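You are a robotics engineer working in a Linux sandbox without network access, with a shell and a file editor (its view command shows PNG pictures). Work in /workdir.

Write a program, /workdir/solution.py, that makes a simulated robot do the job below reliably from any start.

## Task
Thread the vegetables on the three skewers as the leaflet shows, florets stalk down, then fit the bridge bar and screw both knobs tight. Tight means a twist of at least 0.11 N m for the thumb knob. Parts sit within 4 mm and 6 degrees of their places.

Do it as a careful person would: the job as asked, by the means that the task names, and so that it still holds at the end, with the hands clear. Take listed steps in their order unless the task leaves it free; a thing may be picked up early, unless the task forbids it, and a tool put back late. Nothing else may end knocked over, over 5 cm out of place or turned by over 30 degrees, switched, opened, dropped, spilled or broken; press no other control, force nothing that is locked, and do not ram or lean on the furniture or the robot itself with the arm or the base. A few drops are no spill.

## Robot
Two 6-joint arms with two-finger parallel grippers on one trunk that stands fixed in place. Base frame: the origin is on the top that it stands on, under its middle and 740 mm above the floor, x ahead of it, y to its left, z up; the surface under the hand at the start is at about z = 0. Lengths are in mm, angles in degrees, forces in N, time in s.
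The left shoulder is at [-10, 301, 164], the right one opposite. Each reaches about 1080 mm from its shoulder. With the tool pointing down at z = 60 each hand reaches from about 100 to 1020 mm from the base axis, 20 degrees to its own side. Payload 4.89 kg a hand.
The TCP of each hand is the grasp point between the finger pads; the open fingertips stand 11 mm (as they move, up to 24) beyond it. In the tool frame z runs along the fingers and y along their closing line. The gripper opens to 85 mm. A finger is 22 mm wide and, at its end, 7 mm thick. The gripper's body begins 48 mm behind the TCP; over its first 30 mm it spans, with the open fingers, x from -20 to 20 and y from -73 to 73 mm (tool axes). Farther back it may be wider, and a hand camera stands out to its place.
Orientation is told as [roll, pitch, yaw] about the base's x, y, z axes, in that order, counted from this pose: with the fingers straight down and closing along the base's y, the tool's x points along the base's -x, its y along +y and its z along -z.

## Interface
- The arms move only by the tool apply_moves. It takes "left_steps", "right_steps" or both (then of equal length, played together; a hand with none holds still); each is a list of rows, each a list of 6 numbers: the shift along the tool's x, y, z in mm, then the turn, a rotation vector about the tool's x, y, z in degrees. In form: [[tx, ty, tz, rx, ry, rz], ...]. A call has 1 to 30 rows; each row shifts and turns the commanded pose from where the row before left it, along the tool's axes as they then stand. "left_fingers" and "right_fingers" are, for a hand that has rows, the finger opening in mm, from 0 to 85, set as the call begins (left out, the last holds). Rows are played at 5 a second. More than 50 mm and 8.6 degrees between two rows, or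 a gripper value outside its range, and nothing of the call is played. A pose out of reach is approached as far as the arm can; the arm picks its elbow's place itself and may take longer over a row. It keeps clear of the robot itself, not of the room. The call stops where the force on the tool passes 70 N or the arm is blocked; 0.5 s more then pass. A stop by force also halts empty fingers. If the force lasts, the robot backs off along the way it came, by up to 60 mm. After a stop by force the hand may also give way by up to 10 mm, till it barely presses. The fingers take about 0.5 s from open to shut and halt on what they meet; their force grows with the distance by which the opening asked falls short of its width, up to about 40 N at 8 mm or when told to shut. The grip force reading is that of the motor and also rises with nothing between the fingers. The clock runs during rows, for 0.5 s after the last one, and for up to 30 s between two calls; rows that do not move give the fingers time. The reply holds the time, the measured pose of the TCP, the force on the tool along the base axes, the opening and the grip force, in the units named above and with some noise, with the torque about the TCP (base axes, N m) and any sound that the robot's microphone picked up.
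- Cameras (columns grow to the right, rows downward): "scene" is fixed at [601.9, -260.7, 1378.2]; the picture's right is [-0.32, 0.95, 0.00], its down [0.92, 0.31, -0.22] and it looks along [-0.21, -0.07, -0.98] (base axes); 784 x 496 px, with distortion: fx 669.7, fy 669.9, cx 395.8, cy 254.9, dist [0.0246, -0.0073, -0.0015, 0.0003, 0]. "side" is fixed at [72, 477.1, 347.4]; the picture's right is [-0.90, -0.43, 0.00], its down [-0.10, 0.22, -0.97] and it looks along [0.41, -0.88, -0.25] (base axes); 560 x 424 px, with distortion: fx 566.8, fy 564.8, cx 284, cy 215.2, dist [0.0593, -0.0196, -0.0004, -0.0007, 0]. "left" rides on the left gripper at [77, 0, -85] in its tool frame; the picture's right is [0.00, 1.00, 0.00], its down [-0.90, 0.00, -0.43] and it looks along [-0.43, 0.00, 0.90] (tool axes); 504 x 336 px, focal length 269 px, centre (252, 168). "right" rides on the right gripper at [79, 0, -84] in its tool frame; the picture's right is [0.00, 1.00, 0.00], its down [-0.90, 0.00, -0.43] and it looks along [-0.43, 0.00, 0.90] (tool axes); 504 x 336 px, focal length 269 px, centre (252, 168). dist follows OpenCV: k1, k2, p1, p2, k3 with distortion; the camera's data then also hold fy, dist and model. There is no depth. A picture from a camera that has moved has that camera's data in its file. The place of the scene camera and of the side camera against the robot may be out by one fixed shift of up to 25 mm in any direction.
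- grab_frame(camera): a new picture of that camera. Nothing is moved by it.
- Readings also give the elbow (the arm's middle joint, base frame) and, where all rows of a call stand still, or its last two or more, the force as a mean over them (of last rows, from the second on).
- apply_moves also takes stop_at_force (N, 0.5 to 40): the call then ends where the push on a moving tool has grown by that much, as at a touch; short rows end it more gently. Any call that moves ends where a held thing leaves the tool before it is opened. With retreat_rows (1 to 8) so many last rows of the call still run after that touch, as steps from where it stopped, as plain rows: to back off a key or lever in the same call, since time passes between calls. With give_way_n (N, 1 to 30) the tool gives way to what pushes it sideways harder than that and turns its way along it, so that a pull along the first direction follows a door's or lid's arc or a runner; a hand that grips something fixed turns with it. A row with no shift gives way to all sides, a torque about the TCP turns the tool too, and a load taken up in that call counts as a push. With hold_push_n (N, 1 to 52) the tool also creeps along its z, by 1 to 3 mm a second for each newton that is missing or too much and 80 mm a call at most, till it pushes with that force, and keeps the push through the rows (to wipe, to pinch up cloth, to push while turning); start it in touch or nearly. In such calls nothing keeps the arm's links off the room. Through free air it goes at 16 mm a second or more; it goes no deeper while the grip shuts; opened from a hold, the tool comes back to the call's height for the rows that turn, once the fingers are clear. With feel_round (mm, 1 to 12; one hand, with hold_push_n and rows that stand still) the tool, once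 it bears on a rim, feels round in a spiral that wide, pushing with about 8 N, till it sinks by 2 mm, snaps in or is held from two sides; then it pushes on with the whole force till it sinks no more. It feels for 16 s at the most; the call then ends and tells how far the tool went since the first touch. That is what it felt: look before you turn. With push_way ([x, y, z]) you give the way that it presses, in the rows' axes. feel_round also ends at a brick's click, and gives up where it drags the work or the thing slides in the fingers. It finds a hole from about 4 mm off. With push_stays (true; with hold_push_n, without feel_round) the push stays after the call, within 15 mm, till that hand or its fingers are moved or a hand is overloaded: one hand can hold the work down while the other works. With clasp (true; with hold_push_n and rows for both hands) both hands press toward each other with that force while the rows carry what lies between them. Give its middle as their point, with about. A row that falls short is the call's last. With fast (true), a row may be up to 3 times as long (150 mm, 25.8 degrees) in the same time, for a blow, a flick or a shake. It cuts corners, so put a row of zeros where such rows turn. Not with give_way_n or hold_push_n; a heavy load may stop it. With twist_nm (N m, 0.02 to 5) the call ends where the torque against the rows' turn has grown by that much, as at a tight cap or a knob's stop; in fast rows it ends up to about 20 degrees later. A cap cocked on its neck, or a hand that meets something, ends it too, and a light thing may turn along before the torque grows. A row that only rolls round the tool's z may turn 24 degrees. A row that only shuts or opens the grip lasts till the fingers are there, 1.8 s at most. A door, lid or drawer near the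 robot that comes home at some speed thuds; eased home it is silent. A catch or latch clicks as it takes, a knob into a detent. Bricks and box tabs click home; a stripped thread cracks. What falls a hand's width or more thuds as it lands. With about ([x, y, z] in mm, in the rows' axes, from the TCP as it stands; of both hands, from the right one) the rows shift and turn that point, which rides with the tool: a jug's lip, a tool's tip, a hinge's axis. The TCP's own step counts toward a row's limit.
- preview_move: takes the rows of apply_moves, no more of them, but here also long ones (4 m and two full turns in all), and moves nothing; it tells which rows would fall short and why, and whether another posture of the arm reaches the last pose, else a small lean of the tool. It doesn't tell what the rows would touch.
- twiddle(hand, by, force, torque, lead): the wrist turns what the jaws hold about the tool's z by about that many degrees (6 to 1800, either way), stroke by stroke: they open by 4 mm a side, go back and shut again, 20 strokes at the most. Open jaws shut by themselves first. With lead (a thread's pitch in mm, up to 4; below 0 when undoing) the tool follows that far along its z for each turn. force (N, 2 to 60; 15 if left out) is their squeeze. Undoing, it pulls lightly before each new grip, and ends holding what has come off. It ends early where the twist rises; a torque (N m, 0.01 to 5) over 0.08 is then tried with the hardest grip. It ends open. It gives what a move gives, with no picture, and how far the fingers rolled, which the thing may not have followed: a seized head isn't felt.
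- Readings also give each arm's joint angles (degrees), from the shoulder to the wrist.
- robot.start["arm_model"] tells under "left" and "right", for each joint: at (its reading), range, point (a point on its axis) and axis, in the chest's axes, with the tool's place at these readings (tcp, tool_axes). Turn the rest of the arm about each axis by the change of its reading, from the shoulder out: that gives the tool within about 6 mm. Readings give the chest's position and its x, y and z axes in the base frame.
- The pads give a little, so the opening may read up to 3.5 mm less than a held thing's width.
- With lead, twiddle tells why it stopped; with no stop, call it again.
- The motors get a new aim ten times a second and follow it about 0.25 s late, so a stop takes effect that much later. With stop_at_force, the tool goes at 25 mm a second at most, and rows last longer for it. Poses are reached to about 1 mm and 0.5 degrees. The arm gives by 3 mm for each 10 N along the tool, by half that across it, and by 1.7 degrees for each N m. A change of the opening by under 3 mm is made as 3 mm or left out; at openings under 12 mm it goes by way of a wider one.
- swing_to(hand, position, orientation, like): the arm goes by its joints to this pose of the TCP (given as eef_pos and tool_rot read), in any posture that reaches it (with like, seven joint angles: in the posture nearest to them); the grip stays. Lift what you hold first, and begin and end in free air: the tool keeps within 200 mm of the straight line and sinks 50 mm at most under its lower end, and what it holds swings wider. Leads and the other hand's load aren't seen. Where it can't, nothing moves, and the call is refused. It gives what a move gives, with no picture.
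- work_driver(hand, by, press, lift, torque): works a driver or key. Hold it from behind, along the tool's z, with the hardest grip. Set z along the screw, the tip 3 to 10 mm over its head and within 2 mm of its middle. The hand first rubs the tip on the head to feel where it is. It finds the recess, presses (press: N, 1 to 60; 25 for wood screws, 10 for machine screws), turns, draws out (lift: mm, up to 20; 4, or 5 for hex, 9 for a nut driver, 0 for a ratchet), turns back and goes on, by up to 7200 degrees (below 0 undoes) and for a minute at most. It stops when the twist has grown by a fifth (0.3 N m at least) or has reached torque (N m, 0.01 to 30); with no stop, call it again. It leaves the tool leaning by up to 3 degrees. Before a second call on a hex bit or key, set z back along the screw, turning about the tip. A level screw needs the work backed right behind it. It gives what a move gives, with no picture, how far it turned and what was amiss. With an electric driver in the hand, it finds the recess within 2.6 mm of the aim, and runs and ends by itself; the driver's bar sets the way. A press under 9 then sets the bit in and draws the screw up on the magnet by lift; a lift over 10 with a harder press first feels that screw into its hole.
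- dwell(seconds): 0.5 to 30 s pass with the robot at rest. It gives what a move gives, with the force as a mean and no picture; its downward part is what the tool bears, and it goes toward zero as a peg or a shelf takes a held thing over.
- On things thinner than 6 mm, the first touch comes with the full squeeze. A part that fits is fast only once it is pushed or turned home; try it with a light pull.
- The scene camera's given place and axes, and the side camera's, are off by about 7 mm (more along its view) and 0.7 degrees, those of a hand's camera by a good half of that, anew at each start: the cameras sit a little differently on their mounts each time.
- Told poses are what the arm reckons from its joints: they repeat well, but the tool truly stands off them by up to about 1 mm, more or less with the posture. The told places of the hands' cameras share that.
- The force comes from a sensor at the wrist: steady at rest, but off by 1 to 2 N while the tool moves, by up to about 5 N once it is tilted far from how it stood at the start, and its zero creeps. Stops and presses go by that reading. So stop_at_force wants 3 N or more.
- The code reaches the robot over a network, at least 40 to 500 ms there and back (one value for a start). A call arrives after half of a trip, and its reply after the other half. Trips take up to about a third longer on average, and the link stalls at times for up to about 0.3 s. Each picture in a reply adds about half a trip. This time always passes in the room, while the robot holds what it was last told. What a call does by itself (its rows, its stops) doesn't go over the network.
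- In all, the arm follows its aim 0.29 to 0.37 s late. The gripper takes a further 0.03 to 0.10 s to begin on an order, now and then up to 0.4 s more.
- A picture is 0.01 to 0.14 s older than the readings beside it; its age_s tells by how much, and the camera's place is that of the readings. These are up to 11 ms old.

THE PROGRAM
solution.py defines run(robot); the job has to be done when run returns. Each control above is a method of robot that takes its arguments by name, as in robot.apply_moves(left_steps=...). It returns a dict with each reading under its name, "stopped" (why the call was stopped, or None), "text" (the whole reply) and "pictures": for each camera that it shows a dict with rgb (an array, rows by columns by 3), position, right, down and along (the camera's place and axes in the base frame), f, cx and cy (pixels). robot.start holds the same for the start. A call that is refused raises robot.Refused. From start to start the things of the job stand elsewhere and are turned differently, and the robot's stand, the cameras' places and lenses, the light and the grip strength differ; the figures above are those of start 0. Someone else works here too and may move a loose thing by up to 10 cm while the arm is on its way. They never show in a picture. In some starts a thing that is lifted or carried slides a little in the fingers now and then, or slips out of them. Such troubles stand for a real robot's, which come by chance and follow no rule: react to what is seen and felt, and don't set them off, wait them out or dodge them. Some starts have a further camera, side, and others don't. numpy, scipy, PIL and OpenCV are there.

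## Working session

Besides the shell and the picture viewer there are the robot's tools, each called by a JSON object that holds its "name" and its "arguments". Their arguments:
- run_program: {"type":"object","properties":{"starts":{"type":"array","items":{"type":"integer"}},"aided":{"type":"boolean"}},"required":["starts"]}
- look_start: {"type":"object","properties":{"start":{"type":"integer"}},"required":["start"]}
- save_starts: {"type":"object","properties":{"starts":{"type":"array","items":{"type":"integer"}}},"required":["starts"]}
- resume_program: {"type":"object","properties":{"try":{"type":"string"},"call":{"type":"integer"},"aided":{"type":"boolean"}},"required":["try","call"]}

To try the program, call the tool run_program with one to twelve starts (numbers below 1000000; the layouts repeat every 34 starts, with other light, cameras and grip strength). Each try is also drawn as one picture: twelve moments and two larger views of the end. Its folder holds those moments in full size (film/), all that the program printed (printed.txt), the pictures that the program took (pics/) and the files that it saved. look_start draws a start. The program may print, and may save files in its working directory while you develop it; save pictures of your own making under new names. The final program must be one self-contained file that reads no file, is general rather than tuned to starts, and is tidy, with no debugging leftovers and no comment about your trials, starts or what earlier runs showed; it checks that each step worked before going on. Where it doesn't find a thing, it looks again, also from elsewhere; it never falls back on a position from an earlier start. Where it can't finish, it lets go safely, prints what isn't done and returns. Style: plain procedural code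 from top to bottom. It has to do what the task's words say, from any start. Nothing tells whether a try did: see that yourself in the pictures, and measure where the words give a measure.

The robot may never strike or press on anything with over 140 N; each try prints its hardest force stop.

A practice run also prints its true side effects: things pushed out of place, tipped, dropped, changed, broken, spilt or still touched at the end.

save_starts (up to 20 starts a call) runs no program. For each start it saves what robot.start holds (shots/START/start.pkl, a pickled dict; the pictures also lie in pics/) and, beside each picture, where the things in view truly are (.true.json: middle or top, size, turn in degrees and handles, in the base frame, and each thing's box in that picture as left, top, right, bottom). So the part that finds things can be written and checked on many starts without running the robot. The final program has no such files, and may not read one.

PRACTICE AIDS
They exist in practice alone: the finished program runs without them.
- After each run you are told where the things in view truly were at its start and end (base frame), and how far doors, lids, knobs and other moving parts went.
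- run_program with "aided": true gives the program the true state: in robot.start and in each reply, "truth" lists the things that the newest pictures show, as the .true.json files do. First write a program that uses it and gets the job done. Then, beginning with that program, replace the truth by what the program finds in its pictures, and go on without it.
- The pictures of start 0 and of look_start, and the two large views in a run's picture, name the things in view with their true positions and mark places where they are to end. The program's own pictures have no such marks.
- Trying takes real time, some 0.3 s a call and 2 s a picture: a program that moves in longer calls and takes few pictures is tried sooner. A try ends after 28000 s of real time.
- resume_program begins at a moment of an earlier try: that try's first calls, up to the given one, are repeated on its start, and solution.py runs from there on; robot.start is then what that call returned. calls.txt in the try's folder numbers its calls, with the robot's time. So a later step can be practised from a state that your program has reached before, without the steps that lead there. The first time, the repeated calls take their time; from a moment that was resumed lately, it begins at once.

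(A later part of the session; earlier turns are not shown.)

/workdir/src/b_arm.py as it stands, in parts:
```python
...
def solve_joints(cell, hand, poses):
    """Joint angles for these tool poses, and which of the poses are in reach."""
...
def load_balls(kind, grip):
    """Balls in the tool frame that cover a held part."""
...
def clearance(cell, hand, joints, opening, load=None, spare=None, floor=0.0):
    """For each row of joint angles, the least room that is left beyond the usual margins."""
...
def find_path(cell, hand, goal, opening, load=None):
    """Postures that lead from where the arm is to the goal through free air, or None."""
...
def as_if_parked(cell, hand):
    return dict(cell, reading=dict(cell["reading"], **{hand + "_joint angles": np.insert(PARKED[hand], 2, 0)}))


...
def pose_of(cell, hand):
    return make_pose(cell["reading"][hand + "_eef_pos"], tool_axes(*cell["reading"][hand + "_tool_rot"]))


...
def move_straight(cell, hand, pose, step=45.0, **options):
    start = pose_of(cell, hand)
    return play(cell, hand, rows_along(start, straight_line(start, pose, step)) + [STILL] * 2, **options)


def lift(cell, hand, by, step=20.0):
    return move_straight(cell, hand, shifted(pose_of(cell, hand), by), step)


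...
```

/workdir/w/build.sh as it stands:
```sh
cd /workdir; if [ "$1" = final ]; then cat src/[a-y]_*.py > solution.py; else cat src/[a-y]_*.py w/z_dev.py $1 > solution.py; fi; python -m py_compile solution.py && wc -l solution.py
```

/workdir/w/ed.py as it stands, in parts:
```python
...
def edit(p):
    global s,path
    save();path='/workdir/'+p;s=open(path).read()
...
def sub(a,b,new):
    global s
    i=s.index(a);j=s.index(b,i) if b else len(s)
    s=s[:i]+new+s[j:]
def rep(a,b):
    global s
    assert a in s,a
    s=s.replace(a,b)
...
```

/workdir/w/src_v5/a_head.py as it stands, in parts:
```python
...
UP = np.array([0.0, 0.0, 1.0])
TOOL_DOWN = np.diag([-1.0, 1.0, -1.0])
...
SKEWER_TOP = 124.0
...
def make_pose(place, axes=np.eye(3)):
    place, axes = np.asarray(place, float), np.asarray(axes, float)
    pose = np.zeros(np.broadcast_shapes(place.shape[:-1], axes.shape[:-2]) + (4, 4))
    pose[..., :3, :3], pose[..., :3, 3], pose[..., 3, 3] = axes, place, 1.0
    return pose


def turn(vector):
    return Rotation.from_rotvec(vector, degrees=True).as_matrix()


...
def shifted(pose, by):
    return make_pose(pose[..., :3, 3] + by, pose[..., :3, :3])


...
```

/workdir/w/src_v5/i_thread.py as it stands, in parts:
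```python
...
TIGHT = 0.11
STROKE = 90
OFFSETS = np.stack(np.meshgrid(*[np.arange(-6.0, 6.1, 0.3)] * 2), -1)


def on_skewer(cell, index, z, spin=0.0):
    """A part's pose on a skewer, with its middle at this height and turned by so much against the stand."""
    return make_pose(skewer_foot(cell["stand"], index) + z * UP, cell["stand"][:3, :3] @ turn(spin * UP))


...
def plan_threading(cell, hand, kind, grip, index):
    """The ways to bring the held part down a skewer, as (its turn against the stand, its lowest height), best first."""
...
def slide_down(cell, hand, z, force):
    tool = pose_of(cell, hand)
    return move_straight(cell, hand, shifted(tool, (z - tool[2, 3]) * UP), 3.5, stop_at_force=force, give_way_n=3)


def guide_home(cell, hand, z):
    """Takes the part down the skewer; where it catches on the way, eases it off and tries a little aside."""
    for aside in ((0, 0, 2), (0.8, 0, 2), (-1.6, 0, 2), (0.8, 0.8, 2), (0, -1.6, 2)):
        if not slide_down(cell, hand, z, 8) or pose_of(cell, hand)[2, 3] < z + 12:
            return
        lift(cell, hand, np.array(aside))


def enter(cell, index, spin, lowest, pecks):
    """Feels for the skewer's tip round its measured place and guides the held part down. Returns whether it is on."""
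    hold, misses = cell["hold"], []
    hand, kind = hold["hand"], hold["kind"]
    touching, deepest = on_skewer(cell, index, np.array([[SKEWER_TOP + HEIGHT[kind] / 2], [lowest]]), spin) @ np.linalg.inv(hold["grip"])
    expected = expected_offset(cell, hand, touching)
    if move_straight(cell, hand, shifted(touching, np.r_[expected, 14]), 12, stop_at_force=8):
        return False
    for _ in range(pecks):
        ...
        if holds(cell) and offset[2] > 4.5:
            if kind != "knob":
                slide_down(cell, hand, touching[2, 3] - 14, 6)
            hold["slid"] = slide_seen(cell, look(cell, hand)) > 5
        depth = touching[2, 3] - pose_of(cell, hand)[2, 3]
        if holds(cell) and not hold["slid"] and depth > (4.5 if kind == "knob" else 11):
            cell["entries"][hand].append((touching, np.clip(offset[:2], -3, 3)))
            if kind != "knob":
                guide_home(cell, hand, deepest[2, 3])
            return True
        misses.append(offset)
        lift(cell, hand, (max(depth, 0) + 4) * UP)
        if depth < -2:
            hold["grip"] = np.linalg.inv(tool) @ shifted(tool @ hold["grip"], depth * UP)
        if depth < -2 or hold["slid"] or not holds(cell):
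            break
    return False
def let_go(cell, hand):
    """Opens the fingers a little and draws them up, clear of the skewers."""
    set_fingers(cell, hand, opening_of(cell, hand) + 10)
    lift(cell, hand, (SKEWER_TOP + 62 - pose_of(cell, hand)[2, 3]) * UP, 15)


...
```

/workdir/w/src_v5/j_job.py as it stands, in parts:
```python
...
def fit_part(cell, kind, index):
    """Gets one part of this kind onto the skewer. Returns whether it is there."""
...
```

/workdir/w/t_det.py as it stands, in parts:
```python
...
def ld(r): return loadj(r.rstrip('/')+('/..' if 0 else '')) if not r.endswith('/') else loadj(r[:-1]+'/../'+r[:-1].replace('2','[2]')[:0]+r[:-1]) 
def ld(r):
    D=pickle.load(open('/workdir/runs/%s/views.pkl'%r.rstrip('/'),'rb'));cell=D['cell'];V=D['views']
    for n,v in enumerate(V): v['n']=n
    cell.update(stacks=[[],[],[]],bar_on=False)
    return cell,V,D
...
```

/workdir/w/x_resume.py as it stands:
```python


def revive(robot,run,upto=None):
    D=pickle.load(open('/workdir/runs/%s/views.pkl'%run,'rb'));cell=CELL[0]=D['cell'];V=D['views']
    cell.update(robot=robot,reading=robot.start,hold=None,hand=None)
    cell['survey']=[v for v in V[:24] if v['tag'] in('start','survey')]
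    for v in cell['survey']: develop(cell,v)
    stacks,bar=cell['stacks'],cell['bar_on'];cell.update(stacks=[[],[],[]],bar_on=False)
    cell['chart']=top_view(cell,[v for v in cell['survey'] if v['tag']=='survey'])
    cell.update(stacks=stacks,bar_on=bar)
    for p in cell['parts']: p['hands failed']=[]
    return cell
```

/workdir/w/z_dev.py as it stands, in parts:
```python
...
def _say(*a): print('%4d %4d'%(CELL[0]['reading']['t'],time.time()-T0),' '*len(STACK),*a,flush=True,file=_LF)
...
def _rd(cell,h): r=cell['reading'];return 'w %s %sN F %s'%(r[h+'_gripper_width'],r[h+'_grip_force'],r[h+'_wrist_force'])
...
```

View /workdir/w/a.png

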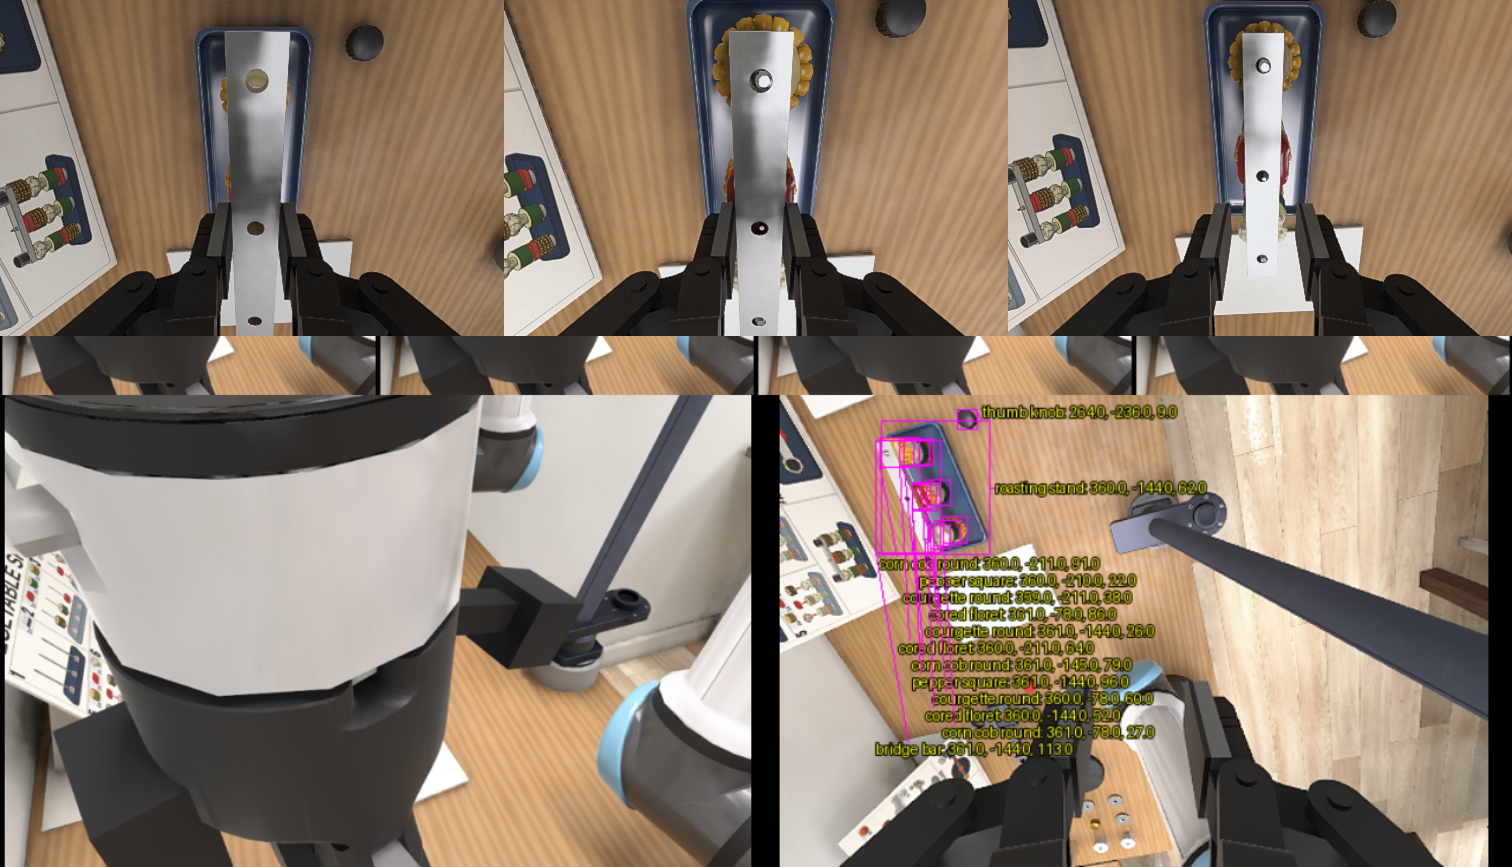

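```bash
cd /workdir && tail -22 runs/033_start23/calls.txt | tr '\n' ';'; cd w; cat > e1.py <<'E'
from ed import *
edit('src/i_thread.py')
sub('''def guide_home(''','''def enter(''','''def guide_home(cell, hand, z, slack):
    """Takes the part down the skewer; where it catches on the way, eases it off and tries a little aside."""
    first = pose_of(cell, hand)
    for x, y, spin in ASIDES:
        if not slide_down(cell, hand, z, 8) or pose_of(cell, hand)[2, 3] < z + slack:
            return
        lift(cell, hand, 2 * UP)
        place = [first[0, 3] + x, first[1, 3] + y, pose_of(cell, hand)[2, 3]]
        move_straight(cell, hand, make_pose(place, turn(spin * UP) @ first[:3, :3]))


''')
rep('''guide_home(cell, hand, deepest[2, 3])''','''guide_home(cell, hand, deepest[2, 3], 2.5 if kind == "bar" else 12)''')
rep('''STROKE = 90
''','''STROKE = 90
ASIDES = [(0, 0, 0), (1, 0, 0), (-1, 0, 0), (0, 1, 0), (0, -1, 0), (0, 0, 0.8), (0, 0, -0.8),
          (1.2, 1.2, 0), (-1.2, -1.2, 0), (1.2, -1.2, 0), (-1.2, 1.2, 0), (0, 0, 0)]
''')
E
python e1.py; cd ..; cat > w/x1.py <<'E'
def run(robot):
    cell=revive(robot,'030_start23');h=cell['hand']='right'
    cell['hold']=dict(hand=h,kind='bar',width=22,grip=make_pose([0.2,0,21.9],TOOL_DOWN),slid=False,edges=[])
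    def tr(s):
        T=robot.grab_frame(camera=h)['truth'];_say(s,pose_of(cell,h)[:3,3],[(t['centre'],t['tilt'],t['yaw']) for t in T if t['name'][:4] in('brid','roas')])
    tr('begin');z=107+21.9
    guide_home(cell,h,z,2.5);tr('home')
    mid=pose_of(cell,h)
    for x,y,s in [(1.6,0,0),(-1.6,0,0),(0,1.6,0),(0,-1.6,0),(0,0,1.2),(0,0,-1.2),(1.2,1.2,.5),(-1.2,-1.2,.5),(1.2,-1.2,-.5),(-1.2,1.2,-.5)]:
        move_straight(cell,h,shifted(mid,12*UP),3)
        move_straight(cell,h,make_pose(mid[:3,3]+[x,y,12],turn(s*UP)@mid[:3,:3]))
        _say('--- try',x,y,s,_rd(cell,h))
        slide_down(cell,h,z+8,6)
        guide_home(cell,h,z,2.5);tr('home')
    let_go(cell,h);cell['hold']=None;tr('end')
E
sh w/build.sh "w/x_resume.py w/x1.py"
```

```text
471 803.9 s apply_moves;472 804.0 s grab_frame;473 807.9 s apply_moves;474 809.8 s apply_moves;475 811.8 s apply_moves;476 812.0 s grab_frame;477 814.1 s apply_moves;478 814.3 s preview_move;479 816.3 s apply_moves;480 816.5 s grab_frame;481 818.9 s apply_moves;482 820.7 s apply_moves;483 822.1 s apply_moves;484 825.9 s apply_moves;485 827.5 s apply_moves;486 827.8 s grab_frame;487 829.4 s apply_moves;488 831.0 s apply_moves;489 833.1 s apply_moves;490 833.3 s grab_frame;491 833.6 s preview_move;492 837.8 s apply_moves;1797 solution.py
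```

{"name": "resume_program", "arguments": {"try": "033_start23", "call": 487, "aided": true}}

```text
start 23: the program ran to its end; ended at 910 s after 56 calls; force stops 0; side effects: none; picture: runs/035_start23/film.png
truly, at the start (base frame, mm): roasting stand middle [360.0, -144.0, 62.0], turned -90.0 degrees; corn cob round middle [220.0, 169.0, 11.0], turned -6.0 degrees; pepper square middle [250.0, -131.0, 6.0], turned -171.0 degrees; courgette round middle [267.0, 51.0, 18.0], turned -152.0 degrees; cored floret middle [222.0, -432.0, 16.0], turned -86.0 degrees; courgette round middle [452.0, 114.0, 18.0], turned 66.0 degrees; cored floret middle [302.0, -371.0, 24.0], turned -11.0 degrees; corn cob round middle [142.0, -51.0, 11.0], turned 111.0 degrees; pepper square middle [367.0, -315.0, 14.0], turned -24.0 degrees; pepper square middle [440.0, -324.0, 14.0], turned -69.0 degrees; courgette round middle [222.0, -18.0, 14.0], turned -51.0 degrees; cored floret middle [499.0, -91.0, 16.0], turned -81.0 degrees; corn cob round middle [365.0, 161.0, 15.0], turned -49.0 degrees; bridge bar middle [443.0, -193.0, 5.0], turned -92.0 degrees; thumb knob middle [264.0, -236.0, 9.0], turned 7.0 degrees; thumb knob middle [147.0, -326.0, 9.0], turned 112.0 degrees
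truly, at the end (base frame, mm): roasting stand middle [360.0, -144.0, 62.0], turned -90.0 degrees; corn cob round middle [360.0, -211.0, 91.0], turned -90.0 degrees; pepper square middle [360.0, -210.0, 22.0], turned 179.0 degrees; courgette round middle [359.0, -211.0, 38.0], turned -73.0 degrees; cored floret middle [361.0, -78.0, 86.0], turned 176.0 degrees; courgette round middle [361.0, -144.0, 26.0], turned 160.0 degrees; cored floret middle [360.0, -211.0, 64.0], turned -139.0 degrees; corn cob round middle [361.0, -145.0, 79.0], turned -159.0 degrees; pepper square middle [361.0, -144.0, 96.0], turned 180.0 degrees; pepper square middle [360.0, -78.0, 44.0], turned -2.0 degrees; courgette round middle [360.0, -78.0, 60.0], turned 69.0 degrees; cored floret middle [360.0, -144.0, 52.0], turned 10.0 degrees; corn cob round middle [361.0, -78.0, 27.0], turned 54.0 degrees; bridge bar middle [502.0, -196.0, 5.0], turned -101.0 degrees; thumb knob middle [264.0, -236.0, 9.0], turned 7.0 degrees; thumb knob middle [147.0, -326.0, 9.0], turned 112.0 degrees
```

```bash
cd /workdir; cut -c1-135 runs/035_start23/log.txt
```

```text
 829   82  begin [ 360.5 -145.4  127.2] [([360.0, -144.0, 62.0], 0, -90.0), ([502.0, -196.0, 5.0], 0, -101.0)]
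 831   84  home [ 360.7 -145.3  129.3] [([360.0, -144.0, 62.0], 0, -90.0), ([502.0, -196.0, 5.0], 0, -101.0)]
 835   86  --- try 1.6 0 0 w 14.4 0.2N F [-0.3, 0.5, -0.1]
 839   89  home [ 363.  -145.2  128.5] [([360.0, -144.0, 62.0], 0, -90.0), ([502.0, -196.0, 5.0], 0, -101.0)]
 843   91  --- try -1.6 0 0 w 14.4 0.1N F [0.1, 0.9, -0.8]
 846   93  home [ 358.7 -145.5  128.7] [([360.0, -144.0, 62.0], 0, -90.0), ([502.0, -196.0, 5.0], 0, -101.0)]
 850   96  --- try 0 1.6 0 w 14.4 0.1N F [0.2, 1.1, -1.2]
 853   98  home [ 360.4 -143.8  128.9] [([360.0, -144.0, 62.0], 0, -90.0), ([502.0, -196.0, 5.0], 0, -101.0)]
 857  101  --- try 0 -1.6 0 w 14.4 0.0N F [1.0, 1.3, -0.7]
 861  103  home [ 360.5 -147.   129.4] [([360.0, -144.0, 62.0], 0, -90.0), ([502.0, -196.0, 5.0], 0, -101.0)]
 865  105  --- try 0 0 1.2 w 14.4 0.1N F [-0.1, 1.5, -0.7]
 868  108  home [ 360.7 -145.3  129.2] [([360.0, -144.0, 62.0], 0, -90.0), ([502.0, -196.0, 5.0], 0, -101.0)]
 872  110  --- try 0 0 -1.2 w 14.4 0.0N F [0.2, 0.9, -1.3]
 876  113  home [ 360.  -145.1  128.2] [([360.0, -144.0, 62.0], 0, -90.0), ([502.0, -196.0, 5.0], 0, -101.0)]
 880  115  --- try 1.2 1.2 0.5 w 14.4 0.0N F [-0.5, 1.0, -0.4]
 883  118  home [ 362.1 -144.5  128.8] [([360.0, -144.0, 62.0], 0, -90.0), ([502.0, -196.0, 5.0], 0, -101.0)]
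 887  120  --- try -1.2 -1.2 0.5 w 14.4 0.1N F [0.2, 1.2, -0.7]
 890  122  home [ 359.3 -146.1  129.2] [([360.0, -144.0, 62.0], 0, -90.0), ([502.0, -196.0, 5.0], 0, -101.0)]
 894  125  --- try 1.2 -1.2 -0.5 w 14.4 0.0N F [0.4, 0.1, -0.4]
 898  127  home [ 362.1 -147.   129. ] [([360.0, -144.0, 62.0], 0, -90.0), ([502.0, -196.0, 5.0], 0, -101.0)]
 902  129  --- try -1.2 1.2 -0.5 w 14.4 0.1N F [0.3, 0.7, -0.6]
 905  132  home [ 359.1 -143.8  129.3] [([360.0, -144.0, 62.0], 0, -90.0), ([502.0, -196.0, 5.0], 0, -101.0)]
 909  135  end [ 359.  -144.   185.5] [([360.0, -144.0, 62.0], 0, -90.0), ([502.0, -196.0, 5.0], 0, -101.0)]
```

```bash
cd /workdir && cat > w/x1.py <<'E'
_gh=guide_home
def guide_home(cell,h,z,slack):
    def tr(s):
        T=cell['robot'].grab_frame(camera=h)['truth'];_say(s,pose_of(cell,h)[:3,3],[(t['centre'],t['tilt'],t['yaw']) for t in T if t['name'][:4] in('brid','roas')])
    tr('begin')
    _gh(cell,h,z,2.5);tr('home')
    mid=pose_of(cell,h)
    for x,y,s in [(1.6,0,0),(-1.6,0,0),(0,1.6,0),(0,-1.6,0),(0,0,1.2),(0,0,-1.2),(1.2,1.2,.5),(-1.2,-1.2,.5),(1.2,-1.2,-.5),(-1.2,1.2,-.5)]:
        move_straight(cell,h,shifted(mid,13*UP),3)
        move_straight(cell,h,make_pose(mid[:3,3]+[x,y,13],turn(s*UP)@mid[:3,:3]))
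        _say('--- try',x,y,s,_rd(cell,h))
        slide_down(cell,h,z+8,6)
        _gh(cell,h,z,2.5);tr('home')
def run(robot):
    cell=revive(robot,'030_start23');cell['hand']='left'
    print(fit_part(cell,'bar',1))
E
sh w/build.sh "w/x_resume.py w/x1.py"
```

```text
1798 solution.py
```

{"name": "resume_program", "arguments": {"try": "030_start23", "call": 422, "aided": true}}

```text
start 23: the program ran to its end; ended at 986 s after 167 calls; force stops 0; side effects: none; picture: runs/036_start23/film.png
truly, at the start (base frame, mm): roasting stand middle [360.0, -144.0, 62.0], turned -90.0 degrees; corn cob round middle [220.0, 169.0, 11.0], turned -6.0 degrees; pepper square middle [250.0, -131.0, 6.0], turned -171.0 degrees; courgette round middle [267.0, 51.0, 18.0], turned -152.0 degrees; cored floret middle [222.0, -432.0, 16.0], turned -86.0 degrees; courgette round middle [452.0, 114.0, 18.0], turned 66.0 degrees; cored floret middle [302.0, -371.0, 24.0], turned -11.0 degrees; corn cob round middle [142.0, -51.0, 11.0], turned 111.0 degrees; pepper square middle [367.0, -315.0, 14.0], turned -24.0 degrees; pepper square middle [440.0, -324.0, 14.0], turned -69.0 degrees; courgette round middle [222.0, -18.0, 14.0], turned -51.0 degrees; cored floret middle [499.0, -91.0, 16.0], turned -81.0 degrees; corn cob round middle [365.0, 161.0, 15.0], turned -49.0 degrees; bridge bar middle [443.0, -193.0, 5.0], turned -92.0 degrees; thumb knob middle [264.0, -236.0, 9.0], turned 7.0 degrees; thumb knob middle [147.0, -326.0, 9.0], turned 112.0 degrees
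truly, at the end (base frame, mm): roasting stand middle [361.0, -145.0, 62.0], turned -90.0 degrees; corn cob round middle [361.0, -210.0, 91.0], turned -90.0 degrees; pepper square middle [361.0, -211.0, 22.0], turned 179.0 degrees; courgette round middle [360.0, -211.0, 38.0], turned -73.0 degrees; cored floret middle [362.0, -79.0, 86.0], turned 176.0 degrees; courgette round middle [361.0, -145.0, 26.0], turned 160.0 degrees; cored floret middle [361.0, -211.0, 64.0], turned -139.0 degrees; corn cob round middle [362.0, -145.0, 79.0], turned -159.0 degrees; pepper square middle [361.0, -144.0, 96.0], turned 180.0 degrees; pepper square middle [361.0, -79.0, 44.0], turned -2.0 degrees; courgette round middle [360.0, -79.0, 60.0], turned 69.0 degrees; cored floret middle [361.0, -145.0, 52.0], turned 10.0 degrees; corn cob round middle [361.0, -79.0, 27.0], turned 54.0 degrees; bridge bar middle [360.0, -144.0, 107.0], turned -91.0 degrees; thumb knob middle [264.0, -236.0, 9.0], turned 7.0 degrees; thumb knob middle [147.0, -326.0, 9.0], turned 112.0 degrees
True
```

```bash
cd /workdir; sed -n '/take .* ok/,$p' runs/036_start23/log.txt | cut -c1-135
```

```text
 850  110   take right ok [-0.2  0.  20.9] askew 0.1 w 21.8 39.3N F [-0.1, 0.3, -1.9]
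 853  113    slide_seen 0.1 of 39 v16 err [ 0.6 -3.   0.4] true tilt 0 yaw -91.0
 853  113    measure_stand [0.97][ 361.3 -145.2   -0. ] tilt 0.0 yaw -90.5 err [ 1.3 -1.2  0. ] true tilt 0 yaw -90.0 v16
 870  146    slide_seen 0.2 of 39 v17 err [ 0.5 -2.2 -0.2] true tilt 1 yaw -91.0
 870  148    begin [ 361.3 -145.7  137.6] [([360.0, -144.0, 62.0], 0, -90.0), ([361.0, -145.0, 117.0], 1, -91.0)]
 872  156     down to [ 361.2 -145.6  112.6] w 21.8 39.3N F [-0.2, 0.3, 0.4] stopped in row 4 (right hand): the force on the tool chang
 876  169     down to [ 361.6 -145.3  112.6] w 21.8 39.3N F [-0.4, 0.2, 0.5] stopped in row 4 (right hand): the force on the tool chang
 881  190    home [ 361.4 -145.7  130.7] [([360.0, -144.0, 62.0], 0, -90.0), ([361.0, -144.0, 110.0], 2, -90.0)]
 885  200    --- try 1.6 0 0 w 21.8 39.4N F [-3.7, -0.4, -2.4]
 886  207     down to [ 361.5 -145.3  120.3] w 21.8 39.7N F [-0.8, 1.0, -1.9] stopped in row 3 (right hand): the force on the tool chan
 888  218    home [ 361.4 -145.8  129. ] [([360.0, -144.0, 62.0], 0, -90.0), ([361.0, -145.0, 108.0], 1, -90.0)]
 892  225    --- try -1.6 0 0 w 21.8 39.4N F [0.1, 0.1, -1.5]
 896  235    home [ 360.5 -145.4  129. ] [([360.0, -144.0, 62.0], 0, -90.0), ([360.0, -144.0, 108.0], 1, -90.0)]
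 900  245    --- try 0 1.6 0 w 21.8 39.4N F [-0.3, -1.2, -2.3]
 903  265    home [ 361.5 -144.   128.1] [([360.0, -144.0, 62.0], 0, -90.0), ([361.0, -143.0, 107.0], 0, -91.0)]
 907  278    --- try 0 -1.6 0 w 21.8 40.2N F [0.1, 3.6, -2.1]
 911  299    home [ 361.2 -146.4  129. ] [([360.0, -144.0, 62.0], 0, -90.0), ([361.0, -145.0, 108.0], 1, -91.0)]
 915  314    --- try 0 0 1.2 w 21.8 39.2N F [-2.2, 0.2, -2.9]
 916  323     down to [ 361.6 -146.   118. ] w 21.8 39.7N F [-0.7, 1.3, -1.3] stopped in row 5 (right hand): the force on the tool chan
 918  333     down to [ 361.8 -145.7  112.7] w 21.8 39.7N F [1.0, 1.6, 0.1] stopped in row 5 (right hand): the force on the tool change
 923  357    home [ 361.4 -146.4  129.5] [([361.0, -144.0, 62.0], 0, -90.0), ([361.0, -145.0, 109.0], 2, -90.0)]
 927  373    --- try 0 0 -1.2 w 21.8 39.9N F [-2.3, -0.8, -1.7]
 928  382     down to [ 361.1 -144.8  118.3] w 21.8 39.6N F [0.1, 0.0, -0.9] stopped in row 5 (right hand): the force on the tool chang
 930  391     down to [ 360.9 -145.5  112.3] w 21.8 39.7N F [0.0, 1.0, -0.1] stopped in row 5 (right hand): the force on the tool chang
 934  407     down to [ 361.  -145.1  112.4] w 21.8 39.5N F [0.1, 0.6, -0.6] stopped in row 3 (right hand): the force on the tool chang
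 938  422     down to [ 361.6 -145.2  112.3] w 21.8 39.8N F [-0.2, 0.7, -0.9] stopped in row 3 (right hand): the force on the tool chan
 943  448    home [ 360.6 -145.1  130.1] [([361.0, -145.0, 62.0], 0, -90.0), ([360.0, -144.0, 110.0], 2, -91.0)]
 947  462    --- try 1.2 1.2 0.5 w 21.8 39.5N F [-3.6, -1.5, -1.7]
 948  468     down to [ 362.1 -145.   120.3] w 21.8 39.6N F [-0.7, -0.2, -1.3] stopped in row 3 (right hand): the force on the tool cha
 950  479    home [ 361.9 -145.1  129.2] [([361.0, -145.0, 62.0], 0, -90.0), ([362.0, -144.0, 109.0], 1, -90.0)]
 954  488    --- try -1.2 -1.2 0.5 w 21.8 39.4N F [1.0, 2.5, -2.1]
 957  504     down to [ 360.5 -146.7  113.8] w 21.8 39.4N F [-0.2, 0.7, -1.6] stopped in row 3 (right hand): the force on the tool chan
 962  519    home [ 360.5 -146.8  129.7] [([361.0, -145.0, 62.0], 0, -90.0), ([361.0, -146.0, 107.0], 0, -90.0)]
 966  530    --- try 1.2 -1.2 -0.5 w 21.8 39.2N F [-2.3, 2.0, -1.4]
 967  537     down to [ 362.  -145.8  118.6] w 21.8 39.6N F [-0.6, 1.3, -1.9] stopped in row 4 (right hand): the force on the tool chan
 969  546     down to [ 362.1 -145.9  114.2] w 21.8 39.2N F [0.8, 0.5, 0.5] stopped in row 4 (right hand): the force on the tool change
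 973  566    home [ 362.  -146.6  129.7] [([361.0, -145.0, 62.0], 0, -90.0), ([362.0, -145.0, 108.0], 1, -91.0)]
 977  578    --- try -1.2 1.2 -0.5 w 21.8 39.0N F [0.4, 1.2, -2.4]
 981  599    home [ 360.3 -145.1  129.5] [([361.0, -145.0, 62.0], 0, -90.0), ([360.0, -144.0, 107.0], 0, -91.0)]
 981  599   enter True spin 0 aim [0. 0.] (0.2,0.3)4.0 (-0.0,-0.5)6.5
 985  611    seen_on_skewer True v18 err [ 1.3 -1.2  0. ] true tilt 0 yaw -91.0
```

```bash
cd /workdir && for s in 0 10; do sed -n '/=== knob on 2/,$p' runs/030_start$s/log.txt | grep -v measure_ | cut -c1-250; done; sed -n '/twists/,$p' runs/030_start1/log.txt | grep -v measure_ | cut -c1-250
```

```text
1091 1797  === knob on 2
1113 1815   take left ok [-0.1 -0.  18.8] askew 0.3 w 26.6 39.0N F [0.9, 0.0, -0.7]
1120 1822    STOP ['put_down'] [329.5 -87.6  27.4] w 26.6 39.1N F [1.1, 0.0, 0.3] stopped in row 17 (left hand): the force on the tool changed by as much as was asked; the commanded pose now lies on the row's line, as far 
1124 1825   put_down [329.4 -87.5  97.1]
1131 1830   look_round [([329.0, -87.0], 0.9, 0), ([281.0, 0.0], 0.67, 0), ([443.0, 30.0], 0.47, 0)]
1161 1852   take right ok [-0.1 -0.  18. ] askew -0.1 w 26.3 39.2N F [0.1, 0.6, -1.2]
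1166 1858    slide_seen 0.2 of 26 v135 err [-1.5 -0.8 -0.8] true tilt 0 yaw -130.0
1212 1934   enter False spin 180 aim [-1.  -0.4] (-1.1,-0.0)2.2 (-1.7,-1.0)2.7 (-0.1,-1.8)1.1 (-2.8,-0.4)2.7 (-2.3,0.9)1.7 (-2.4,-1.9)2.2 (-3.6,-1.1)2.1
1215 1938    slide_seen 0.3 of 26 v136 err [-1.6 -0.5 -0.6] true tilt 0 yaw -129.0
1242 1984    slide_seen 0.4 of 26 v137 err [-1.3 -0.9 -0.3] true tilt 0 yaw -130.0
1242 1984   enter True spin 180 aim [-1.  -0.4] (-0.9,-0.7)2.6 (-1.7,-0.2)2.6 (-0.1,0.3)1.2 (-2.2,-0.8)6.4
1242 2111   twiddle 720.0 [339.7, -481.2, 142.4] [-0.08, 0.02, 0.0] None 
1284 2254   twiddle 720.0 [338.7, -481.0, 140.0] [-0.09, 0.02, 0.02] None 
1335 2417   twiddle 674.0 [338.0, -481.0, 137.4] [-0.07, -0.06, 0.0] the twist at the wrist rose to the torque asked for 
1398 2420    seen_on_skewer True v138 err [1.5 0.2 0.5] true tilt 0 yaw -146.0
1431 2550   twists 4 0.06 0.02 0.07 0.02 0.05 0.05 0.06 0.07 0.07 0.05 0.06 0.09 0.05 0.07 0.08 0.07 0.13 0.45 0.40 0.33 0.39 [([351.0, -416.0], -101.0), ('', -146.0), ('', 25.0)]
1445 2601   twists -0.5 0.04 0.04 0.04 -0.01 -0.03 -0.02 -0.03 
1452 2637   twists 0.75 0.07 0.03 0.01 0.05 0.13 0.16 0.07 [([351.0, -416.0], -101.0), ('', -146.0), ('', 22.0)]
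1467 2701   twists 4 0.03 0.12 0.38 0.55 0.48 0.44 0.34 0.27 0.28 0.29 0.37 0.45 0.40 0.39 [([351.0, -416.0], -101.0), ('', -146.0), ('', 6.0)]
1482 2753   twists -0.5 0.26 0.13 0.10 0.13 0.11 0.09 0.39 
1490 2789   twists 0.75 0.23 0.35 0.15 0.22 0.39 0.41 0.43 [([351.0, -416.0], -101.0), ('', -146.0), ('', 8.0)]
1505 2866   twists 4 0.40 0.41 0.49 0.56 0.48 0.42 0.32 0.27 0.28 0.41 0.42 0.51 0.07 0.43 [([352.0, -416.0], -101.0), ('', -146.0), ('', 7.0)]
1519 2919   twists -0.5 0.09 0.02 0.04 0.17 0.07 0.04 0.02 
1526 2958   twists 0.75 0.06 0.15 0.34 0.38 0.34 0.38 0.41 [([351.0, -416.0], -101.0), ('', -146.0), ('', 8.0)]
1540 3034   twists 4 0.40 0.45 0.15 0.54 0.56 0.45 0.39 0.32 0.18 0.26 0.38 0.40 0.50 0.23 [([351.0, -416.0], -101.0), ('', -146.0), ('', 2.0)]
1554 3085   twists -0.5 0.37 0.49 0.50 0.20 0.12 0.48 0.50 
1561 3120   twists 0.75 -0.01 0.17 0.22 0.24 0.28 0.23 0.32 [([351.0, -415.0], -101.0), ('', -146.0), ('', 3.0)]
1567 3126  try_knob 4
1592 3215   twists 4 0.26 0.31 0.33 0.25 0.26 0.33 0.35 0.44 0.41 0.43 0.43 0.44 0.54 0.57 [([351.0, -415.0], -101.0), ('', -167.0), ('', 3.0)]
1606 3263   twists -0.5 0.40 0.38 0.10 0.43 0.19 -0.02 0.46 
1613 3300   twists 0.75 -0.05 0.41 0.26 0.36 0.40 0.44 0.44 [([351.0, -415.0], -101.0), ('', -166.0), ('', 3.0)]
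1619 3305  try_knob 1
1637 3355   twists -0.5 0.01 0.14 0.08 0.17 0.05 0.17 0.41 
1644 3393   twists 0.75 -0.10 0.27 0.31 0.30 0.34 0.38 0.39 [([351.0, -415.0], -101.0), ('', -166.0), ('', 4.0)]
1650 3399  try_knob 0
 983 1749  === knob on 2
 994 1758    refused ['take'] right [ 203.  -607.2   32. ]
 994 1758    refused ['take'] right [ 203.  -607.2   32. ]
 994 1758    refused ['take'] right [ 203.  -607.2   32. ]
 994 1759    refused ['take'] right [ 203.  -607.2   32. ]
 994 1759    refused ['take'] right [ 203.  -607.2   32. ]
 994 1759    refused ['take'] right [ 203.  -607.2   32. ]
 994 1759    refused ['take'] right [ 203.  -607.2   32. ]
 994 1759    refused ['take'] right [ 203.  -607.2   32. ]
 994 1759    refused ['take'] right [ 203.  -607.2   32. ]
 994 1759    refused ['take'] right [ 203.  -607.2   32. ]
 994 1760    refused ['take'] right [ 203.  -607.2   32. ]
 994 1760    refused ['take'] right [ 203.  -607.2   32. ]
 994 1760    refused ['take'] right [ 203.  -607.2   32. ]
 994 1760    refused ['take'] right [ 203.  -607.2   32. ]
 994 1760    refused ['take'] right [ 203.  -607.2   32. ]
 994 1760    refused ['take'] right [ 203.  -607.2   32. ]
 994 1760   take right FAILED [ 203.  -607.2    8.5] tilt 0.0 yaw 11.4 w 40.8 0.1N F [-0.3, 0.2, 0.2]
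1002 1765   look_round [([203.0, -607.0], 0.82, 1), ([281.0, -99.0], 0.39, 0), ([476.0, -24.0], 0.42, 0)]
1012 1774    refused ['take'] right [ 203.2 -607.2   32. ]
1012 1774    refused ['take'] right [ 203.2 -607.2   32. ]
1012 1774    refused ['take'] right [ 203.2 -607.2   32. ]
1012 1774    refused ['take'] right [ 203.2 -607.2   32. ]
1012 1774    refused ['take'] right [ 203.2 -607.2   32. ]
1012 1774    refused ['take'] right [ 203.2 -607.2   32. ]
1012 1774    refused ['take'] right [ 203.2 -607.2   32. ]
1012 1775    refused ['take'] right [ 203.2 -607.2   32. ]
1012 1775    refused ['take'] right [ 203.2 -607.2   32. ]
1012 1775    refused ['take'] right [ 203.2 -607.2   32. ]
1012 1775    refused ['take'] right [ 203.2 -607.2   32. ]
1012 1775    refused ['take'] right [ 203.2 -607.2   32. ]
1012 1776    refused ['take'] right [ 203.2 -607.2   32. ]
1012 1776    refused ['take'] right [ 203.2 -607.2   32. ]
1012 1776    refused ['take'] right [ 203.2 -607.2   32. ]
1012 1776    refused ['take'] right [ 203.2 -607.2   32. ]
1012 1776   take right FAILED [ 203.2 -607.2    8.5] tilt 0.0 yaw 8.5 w 41.6 0.1N F [-1.3, 0.5, 0.2]
1021 1781   look_round [([203.0, -607.0], 0.82, 2), ([281.0, -99.0], 0.39, 0), ([476.0, -24.0], 0.42, 0)]
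1040 1797     STOP ['drag'] [ 204.1 -606.    43.1] w 0.0 22.1N F [-1.1, 1.3, 1.1] stopped in row 12 (right hand): the force on the tool changed by as much as was asked; the commanded pose now lies on the row's line, as far
1045 1801    drag right to [ 202.8 -652.2    8.5]
1045 1801   take right FAILED [ 202.8 -652.2    8.5] tilt 0.0 yaw -5.2 w 0.0 25.5N F [-1.8, 1.8, -1.2]
1052 1807   look_round [([203.0, -624.0], 0.91, 0), ([383.0, -519.0], 0.43, 0), ([281.0, -99.0], 0.39, 0)]
1077 1825   take right FAILED [ 202.8 -624.2    8.5] tilt 0.0 yaw -9.4 w 42.0 0.1N F [-0.1, 0.6, 0.1]
1084 1830   look_round [([149.0, -660.0], 0.98, 0), ([383.0, -519.0], 0.43, 0), ([281.0, -99.0], 0.39, 0)]
1105 1847   take right ok [ 0.3  0.  18. ] askew 0.0 w 26.4 31.2N F [-1.7, 0.6, -1.0]
1109 1852    slide_seen 0.3 of 22 v145 err [ 0.4  0.8 -0. ] true tilt 0 yaw -22.0
1117 1866    slide_seen 0.3 of 22 v146 err [-0.4  1.   0.6] true tilt 0 yaw -22.0
1117 1866   enter True spin 0 aim [-0.7 -0.4] (-0.6,-0.8)6.0
1117 1999   twiddle 720.0 [384.0, -617.2, 144.1] [-0.09, -0.18, -0.01] None 
1166 2141   twiddle 720.0 [384.0, -617.5, 142.0] [-0.03, 0.01, 0.0] None 
1216 2296   twiddle 720.0 [384.1, -617.4, 139.5] [-0.12, -0.05, 0.0] None 
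1267 2374   twiddle 194.0 [382.8, -617.0, 138.6] [-0.04, -0.09, -0.01] the twist at the wrist rose to the torque asked for 
1294 2376    seen_on_skewer True v147 err [2.3 0.9 0.5] true tilt 0 yaw 151.0
1325 2489   twists 4 0.24 0.27 0.27 0.06 0.07 0.19 0.35 0.34 0.36 0.19 0.06 0.00 0.03 0.03 0.10 0.10 0.07 0.22 0.43 0.35 0.28 0.25 [([383.0, -551.0], 90.0), ('', 151.0), ('', 136.0)]
1337 2533   twists -0.5 0.20 0.22 0.27 0.03 0.35 0.18 0.17 
1344 2563   twists 0.75 -0.15 0.31 0.34 0.23 0.21 0.07 0.27 [([383.0, -551.0], 90.0), ('', 151.0), ('', 137.0)]
1348 2567  try_knob 1
1371 2637   twists 4 0.24 0.28 0.31 0.35 0.41 0.32 0.34 0.38 0.43 0.36 0.35 0.28 0.17 0.18 [([384.0, -550.0], 90.0), ('', 135.0), ('', 137.0)]
1383 2676   twists -0.5 0.28 0.09 0.21 0.28 0.16 0.24 0.26 
1390 2705   twists 0.75 0.19 0.36 0.17 0.35 0.29 0.32 0.26 [([384.0, -550.0], 90.0), ('', 135.0), ('', 137.0)]
1394 2710  try_knob 1
1411 2749   twists -0.5 0.06 0.30 0.21 0.27 0.05 0.16 0.30 
1418 2779   twists 0.75 0.00 0.17 0.27 0.23 0.16 0.16 0.26 [([384.0, -550.0], 90.0), ('', 134.0), ('', 137.0)]
1423 2786  try_knob 0
1923 2503   twists 4 0.11 0.16 0.12 0.13 0.15 0.18 0.25 0.18 0.23 0.29 0.26 0.22 0.17 0.14 0.12 0.14 0.16 0.21 0.24 0.20 0.26 0.30 [([360.0, -168.0], -88.0), ('', 55.0), ('', 39.0)]
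1938 2558   twists -0.5 -0.02 0.13 0.14 0.10 0.14 0.11 0.15 
1945 2601   twists 0.75 0.20 0.15 0.28 0.24 0.22 0.25 0.22 [([360.0, -168.0], -88.0), ('', 55.0), ('', 38.0)]
1970 2752   twists 4 0.20 0.16 0.16 0.11 0.16 0.16 0.22 0.24 0.23 0.24 0.23 0.26 0.20 0.16 0.10 0.11 0.14 0.08 0.01 0.01 0.01 0.00 [([360.0, -168.0], -88.0), ('', 55.0), ('', 21.0)]
1984 2807   twists -0.5 0.02 0.15 0.20 0.21 0.23 0.16 0.21 
1991 2850   twists 0.75 0.09 0.13 0.19 0.16 0.11 0.23 0.22 [([360.0, -168.0], -88.0), ('', 55.0), ('', 21.0)]
1997 2857  try_knob 2
```

```bash
cd /workdir && for s in 0 10 1 23; do echo "## $s"; sed '/=== knob on 2/,$d' runs/030_start$s/log.txt | awk '/=== bar/ && FILENAME==""{exit} {print}' | grep -E "FAILED|NOT THERE|STOP|refused|EXTRA|False|put_down|drag|\) ?[0-9.-]+ \(" | awk -v s=$s '!(s==23 && $1>700)' | cut -c1-175; done
```

```text
## 0
  99   79    STOP ['sight_skewer'] [ 478.4 -265.6  165.3] w 38.1 0.1N F [0.2, -0.1, -0.3] stopped in row 6 (right hand): the held thing left the tool; the commanded pose is no
  99   79    EXTRA ['sight_skewer'] [('heard', 'thud')]
  99   79   sight_skewer FAILED
  99   79   sight_skewer FAILED
  99   79   sight_skewer FAILED
 171  147   enter True spin 0 aim [0. 0.] (0.2,0.1)2.0 (-1.0,-1.0)2.9 (-1.9,-0.4)2.0 (-0.6,-2.5)6.4
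 307  269   enter True spin 180 aim [ 0.5 -1.1] (1.0,-1.3)2.2 (-0.6,-0.6)5.8
 521  477   enter True spin 180 aim [ 0.  -0.9] (0.1,-1.0)1.6 (0.5,0.6)2.0 (-1.2,0.8)6.5
 639  618   enter True spin 0 aim [-0.5 -0.4] (-0.8,-0.6)3.0 (0.3,-0.6)2.3 (-0.8,-0.2)3.6 (-2.7,-0.2)7.1
 704  687   enter True spin 180 aim [-0.3 -0.8] (-0.4,-1.0)2.3 (-0.1,0.4)2.5 (0.8,-1.4)0.7 (-2.1,0.6)5.5
 821  815   enter True spin 180 aim [-0.6 -1.1] (-0.5,-1.2)2.5 (-1.4,0.4)2.7 (-1.6,-0.6)1.8 (-0.1,0.1)6.4
## 10
 130  115   enter True spin 0 aim [0. 0.] (0.3,-0.3)2.8 (-0.3,0.2)3.8 (-0.7,0.6)2.7 (1.1,1.2)1.1 (-1.5,-0.5)6.4
 232  216   enter True spin 180 aim [-1.  -0.2] (-1.2,-0.4)2.7 (-0.7,0.7)2.6 (0.3,-0.4)5.8
 567  568   enter True spin 180 aim [-0.3  0.3] (-0.4,-0.1)2.3 (-0.2,0.6)1.8 (-0.1,-1.1)6.4
 618  625   sight_skewer FAILED
 618  627   sight_skewer FAILED
 698  720   enter True spin 180 aim [-0.6 -0.5] (-0.6,-1.2)2.7 (-0.5,0.5)2.2 (-1.4,-1.4)6.2
 722  740    STOP ['take'] [ 472.5 -525.1   96.7] w 14.0 0.0N F [-1.5, 0.3, -0.3] stopped in row 5 (right hand): the held thing left the tool; the commanded pose is now the me
 817  879   enter True spin 0 aim [-0.2 -0. ] (-0.1,-0.6)1.8 (-0.2,0.8)0.6 (-0.0,-2.9)1.8 (-1.0,-1.4)6.3
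## 1
 767  760    STOP ['put_down'] [237.1 -56.1  28.3] w 25.9 20.6N F [0.9, 0.0, 1.7] stopped in row 17 (left hand): the force on the tool changed by as much as was asked; the com
 771  763   put_down [237.2 -56.   98.1]
## 23
 311  303   examine NOT THERE [218. -21.  10.]
 473  457   examine NOT THERE [215. -21.  16.]
 582  559   enter True spin 0 aim [ 0.1 -0. ] (0.3,-0.9)2.7 (-0.0,0.2)6.2
```

```bash
cd /workdir && awk '$1>=600 && $1<=660' runs/030_start10/log.txt | cut -c1-150; awk '$1>=300 && $1<=335 || $1>=465 && $1<=490' runs/030_start23/log.txt | cut -c1-150
```

```text
 602  608    measure_part pepper [ 655.9 -771.7    6. ] tilt 0.0 yaw -9.2 score 0.74 v[90, 91] err [ 0.9  1.3 -0. ] true tilt 0 yaw -10.0
 618  622   take right ok [-0.1  0.  19.5] askew 0.1 w 34.5 11.4N F [-0.4, 1.0, -0.6]
 618  625   sight_skewer FAILED
 618  627   sight_skewer FAILED
 630  639    slide_seen 0.8 of 36 v94 err [ 0.8  1.9 -0.1] true tilt 0 yaw 179.0
 630  639    measure_stand [0.95][ 386.1 -552.2   -0. ] tilt 0.0 yaw -89.7 err [1.1 0.8 0. ] true tilt 0 yaw 90.0 v94
 640  653    slide_seen 2.1 of 36 v95 err [ 1.3  1.3 -0.1] true tilt 6 yaw 179.0
 642  660   enter True spin 270 aim [-0.  -0.2] (0.2,-0.5)7.0
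 646  666    seen_on_skewer True v96 err [0.1 0.8 0. ] true tilt 0 yaw 179.0
 646  666  === corn on 2
 654  673    measure_part corn [ 357.2 -185.5   11. ] tilt 0.0 yaw -20.5 score 0.75 v[97, 98] err [ 0.2  1.5 -0. ] true tilt 0 yaw 132.0
 302  294    seen_on_skewer True v50 err [-0.3 -0.6  0. ] true tilt 0 yaw 10.0
 302  294  === courgette on 2
 311  303   examine NOT THERE [218. -21.  10.]
 319  309    measure_stand [0.82, 0.81][ 360.1 -144.3   -0. ] tilt 0.0 yaw -90.4 err [ 0.1 -0.3  0. ] true tilt 0 yaw -90.0 v54
 319  309   look_round [([269.0, 51.0], 0.99, 0), ([182.0, 72.0], 0.93, 0)]
 329  316    measure_part courgette [266.8  50.5  18. ] tilt 0.0 yaw 1.4 score 0.82 v[55, 56] err [-0.2 -0.5  0. ] true tilt 0 yaw -152.0
 473  457   examine NOT THERE [215. -21.  16.]
 481  463    measure_stand [0.79, 0.79][ 360.  -144.3   -0. ] tilt 0.0 yaw -90.4 err [-0.  -0.3  0. ] true tilt 0 yaw -90.0 v79
 481  463   look_round [([305.0, -372.0], 0.61, 0), ([221.0, -435.0], 0.67, 0), ([458.0, 114.0], 0.31, 0)]
```

```bash
cd /workdir && cat > w/t1.py <<'E'
from t_det import *
import time
cell,V,D=ld('030_start10')
v=V[93];cell['stacks']=v['stacks'];cell['stand']=v['stand'];hold=V[94]['hold'];h='right'
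T=shifted(v['tool'],70*UP);q=solve_joints(cell,h,T)[0][0];print(T[:3,3],T[:3,2],T[:3,0],q,cell['leaflets'],cell['side_wall'],cell['far_wall'])
cell=as_if_parked(cell,'left');cell['reading'][h+'_joint angles']=np.insert(q,2,0)
load=load_balls('pepper',hold['grip']);print(clearance(cell,h,q,35,load,floor=50))
for spin,lo in plan_threading(cell,h,'pepper',hold['grip'],1):
    ready=on_skewer(cell,1,SKEWER_TOP+6+30,spin)@np.linalg.inv(hold['grip'])
    g,ok=solve_joints(cell,h,ready);t0=time.process_time();p=find_path(cell,h,g[0],35,load)
    print(spin,lo,g[0],ok,clearance(cell,h,g,35,load,floor=50),None if p is None else len(p),'%.1f'%(time.process_time()-t0))
E
python w/t1.py
```

```text
[ 655.29 -771.42   96.07] [ 0. -0. -1.] [-0.99  0.16 -0.  ] [-41.7   32.94  84.85 117.89  90.06 -32.51] [(np.float64(531.0), np.float64(-705.0), np.float64(-279.0)), (np.float64(579.0), np.float64(-39.0), np.float64(432.0))] -939.0 755.0
[7.74]
0 96.0 [-44.31 -19.27 130.79 111.59  90.07  45.76] [ True] [25.] None 1.2
180 96.0 [ -44.45  -19.21  130.72  111.44   89.93 -134.38] [ True] [25.] None 1.2
0 108.0 [-44.31 -19.27 130.79 111.59  90.07  45.76] [ True] [25.] None 1.2
180 108.0 [ -44.45  -19.21  130.72  111.44   89.93 -134.38] [ True] [25.] None 1.2
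90 96.0 [-44.45 -19.32 130.82 111.57  89.93 -44.38] [ True] [25.] None 1.2
0 121.0 [-44.31 -19.27 130.79 111.59  90.07  45.76] [ True] [25.] None 1.3
270 96.0 [-44.31 -19.15 130.68 111.46  90.07 135.76] [ True] [25.] 3 0.2
180 121.0 [ -44.45  -19.21  130.72  111.44   89.93 -134.38] [ True] [25.] None 1.3
90 108.0 [-44.45 -19.32 130.82 111.57  89.93 -44.38] [ True] [25.] None 1.3
270 108.0 [-44.31 -19.15 130.68 111.46  90.07 135.76] [ True] [25.] 3 0.2
90 121.0 [-44.45 -19.32 130.82 111.57  89.93 -44.38] [ True] [25.] None 1.3
270 121.0 [-44.31 -19.15 130.68 111.46  90.07 135.76] [ True] [25.] 3 0.2
```

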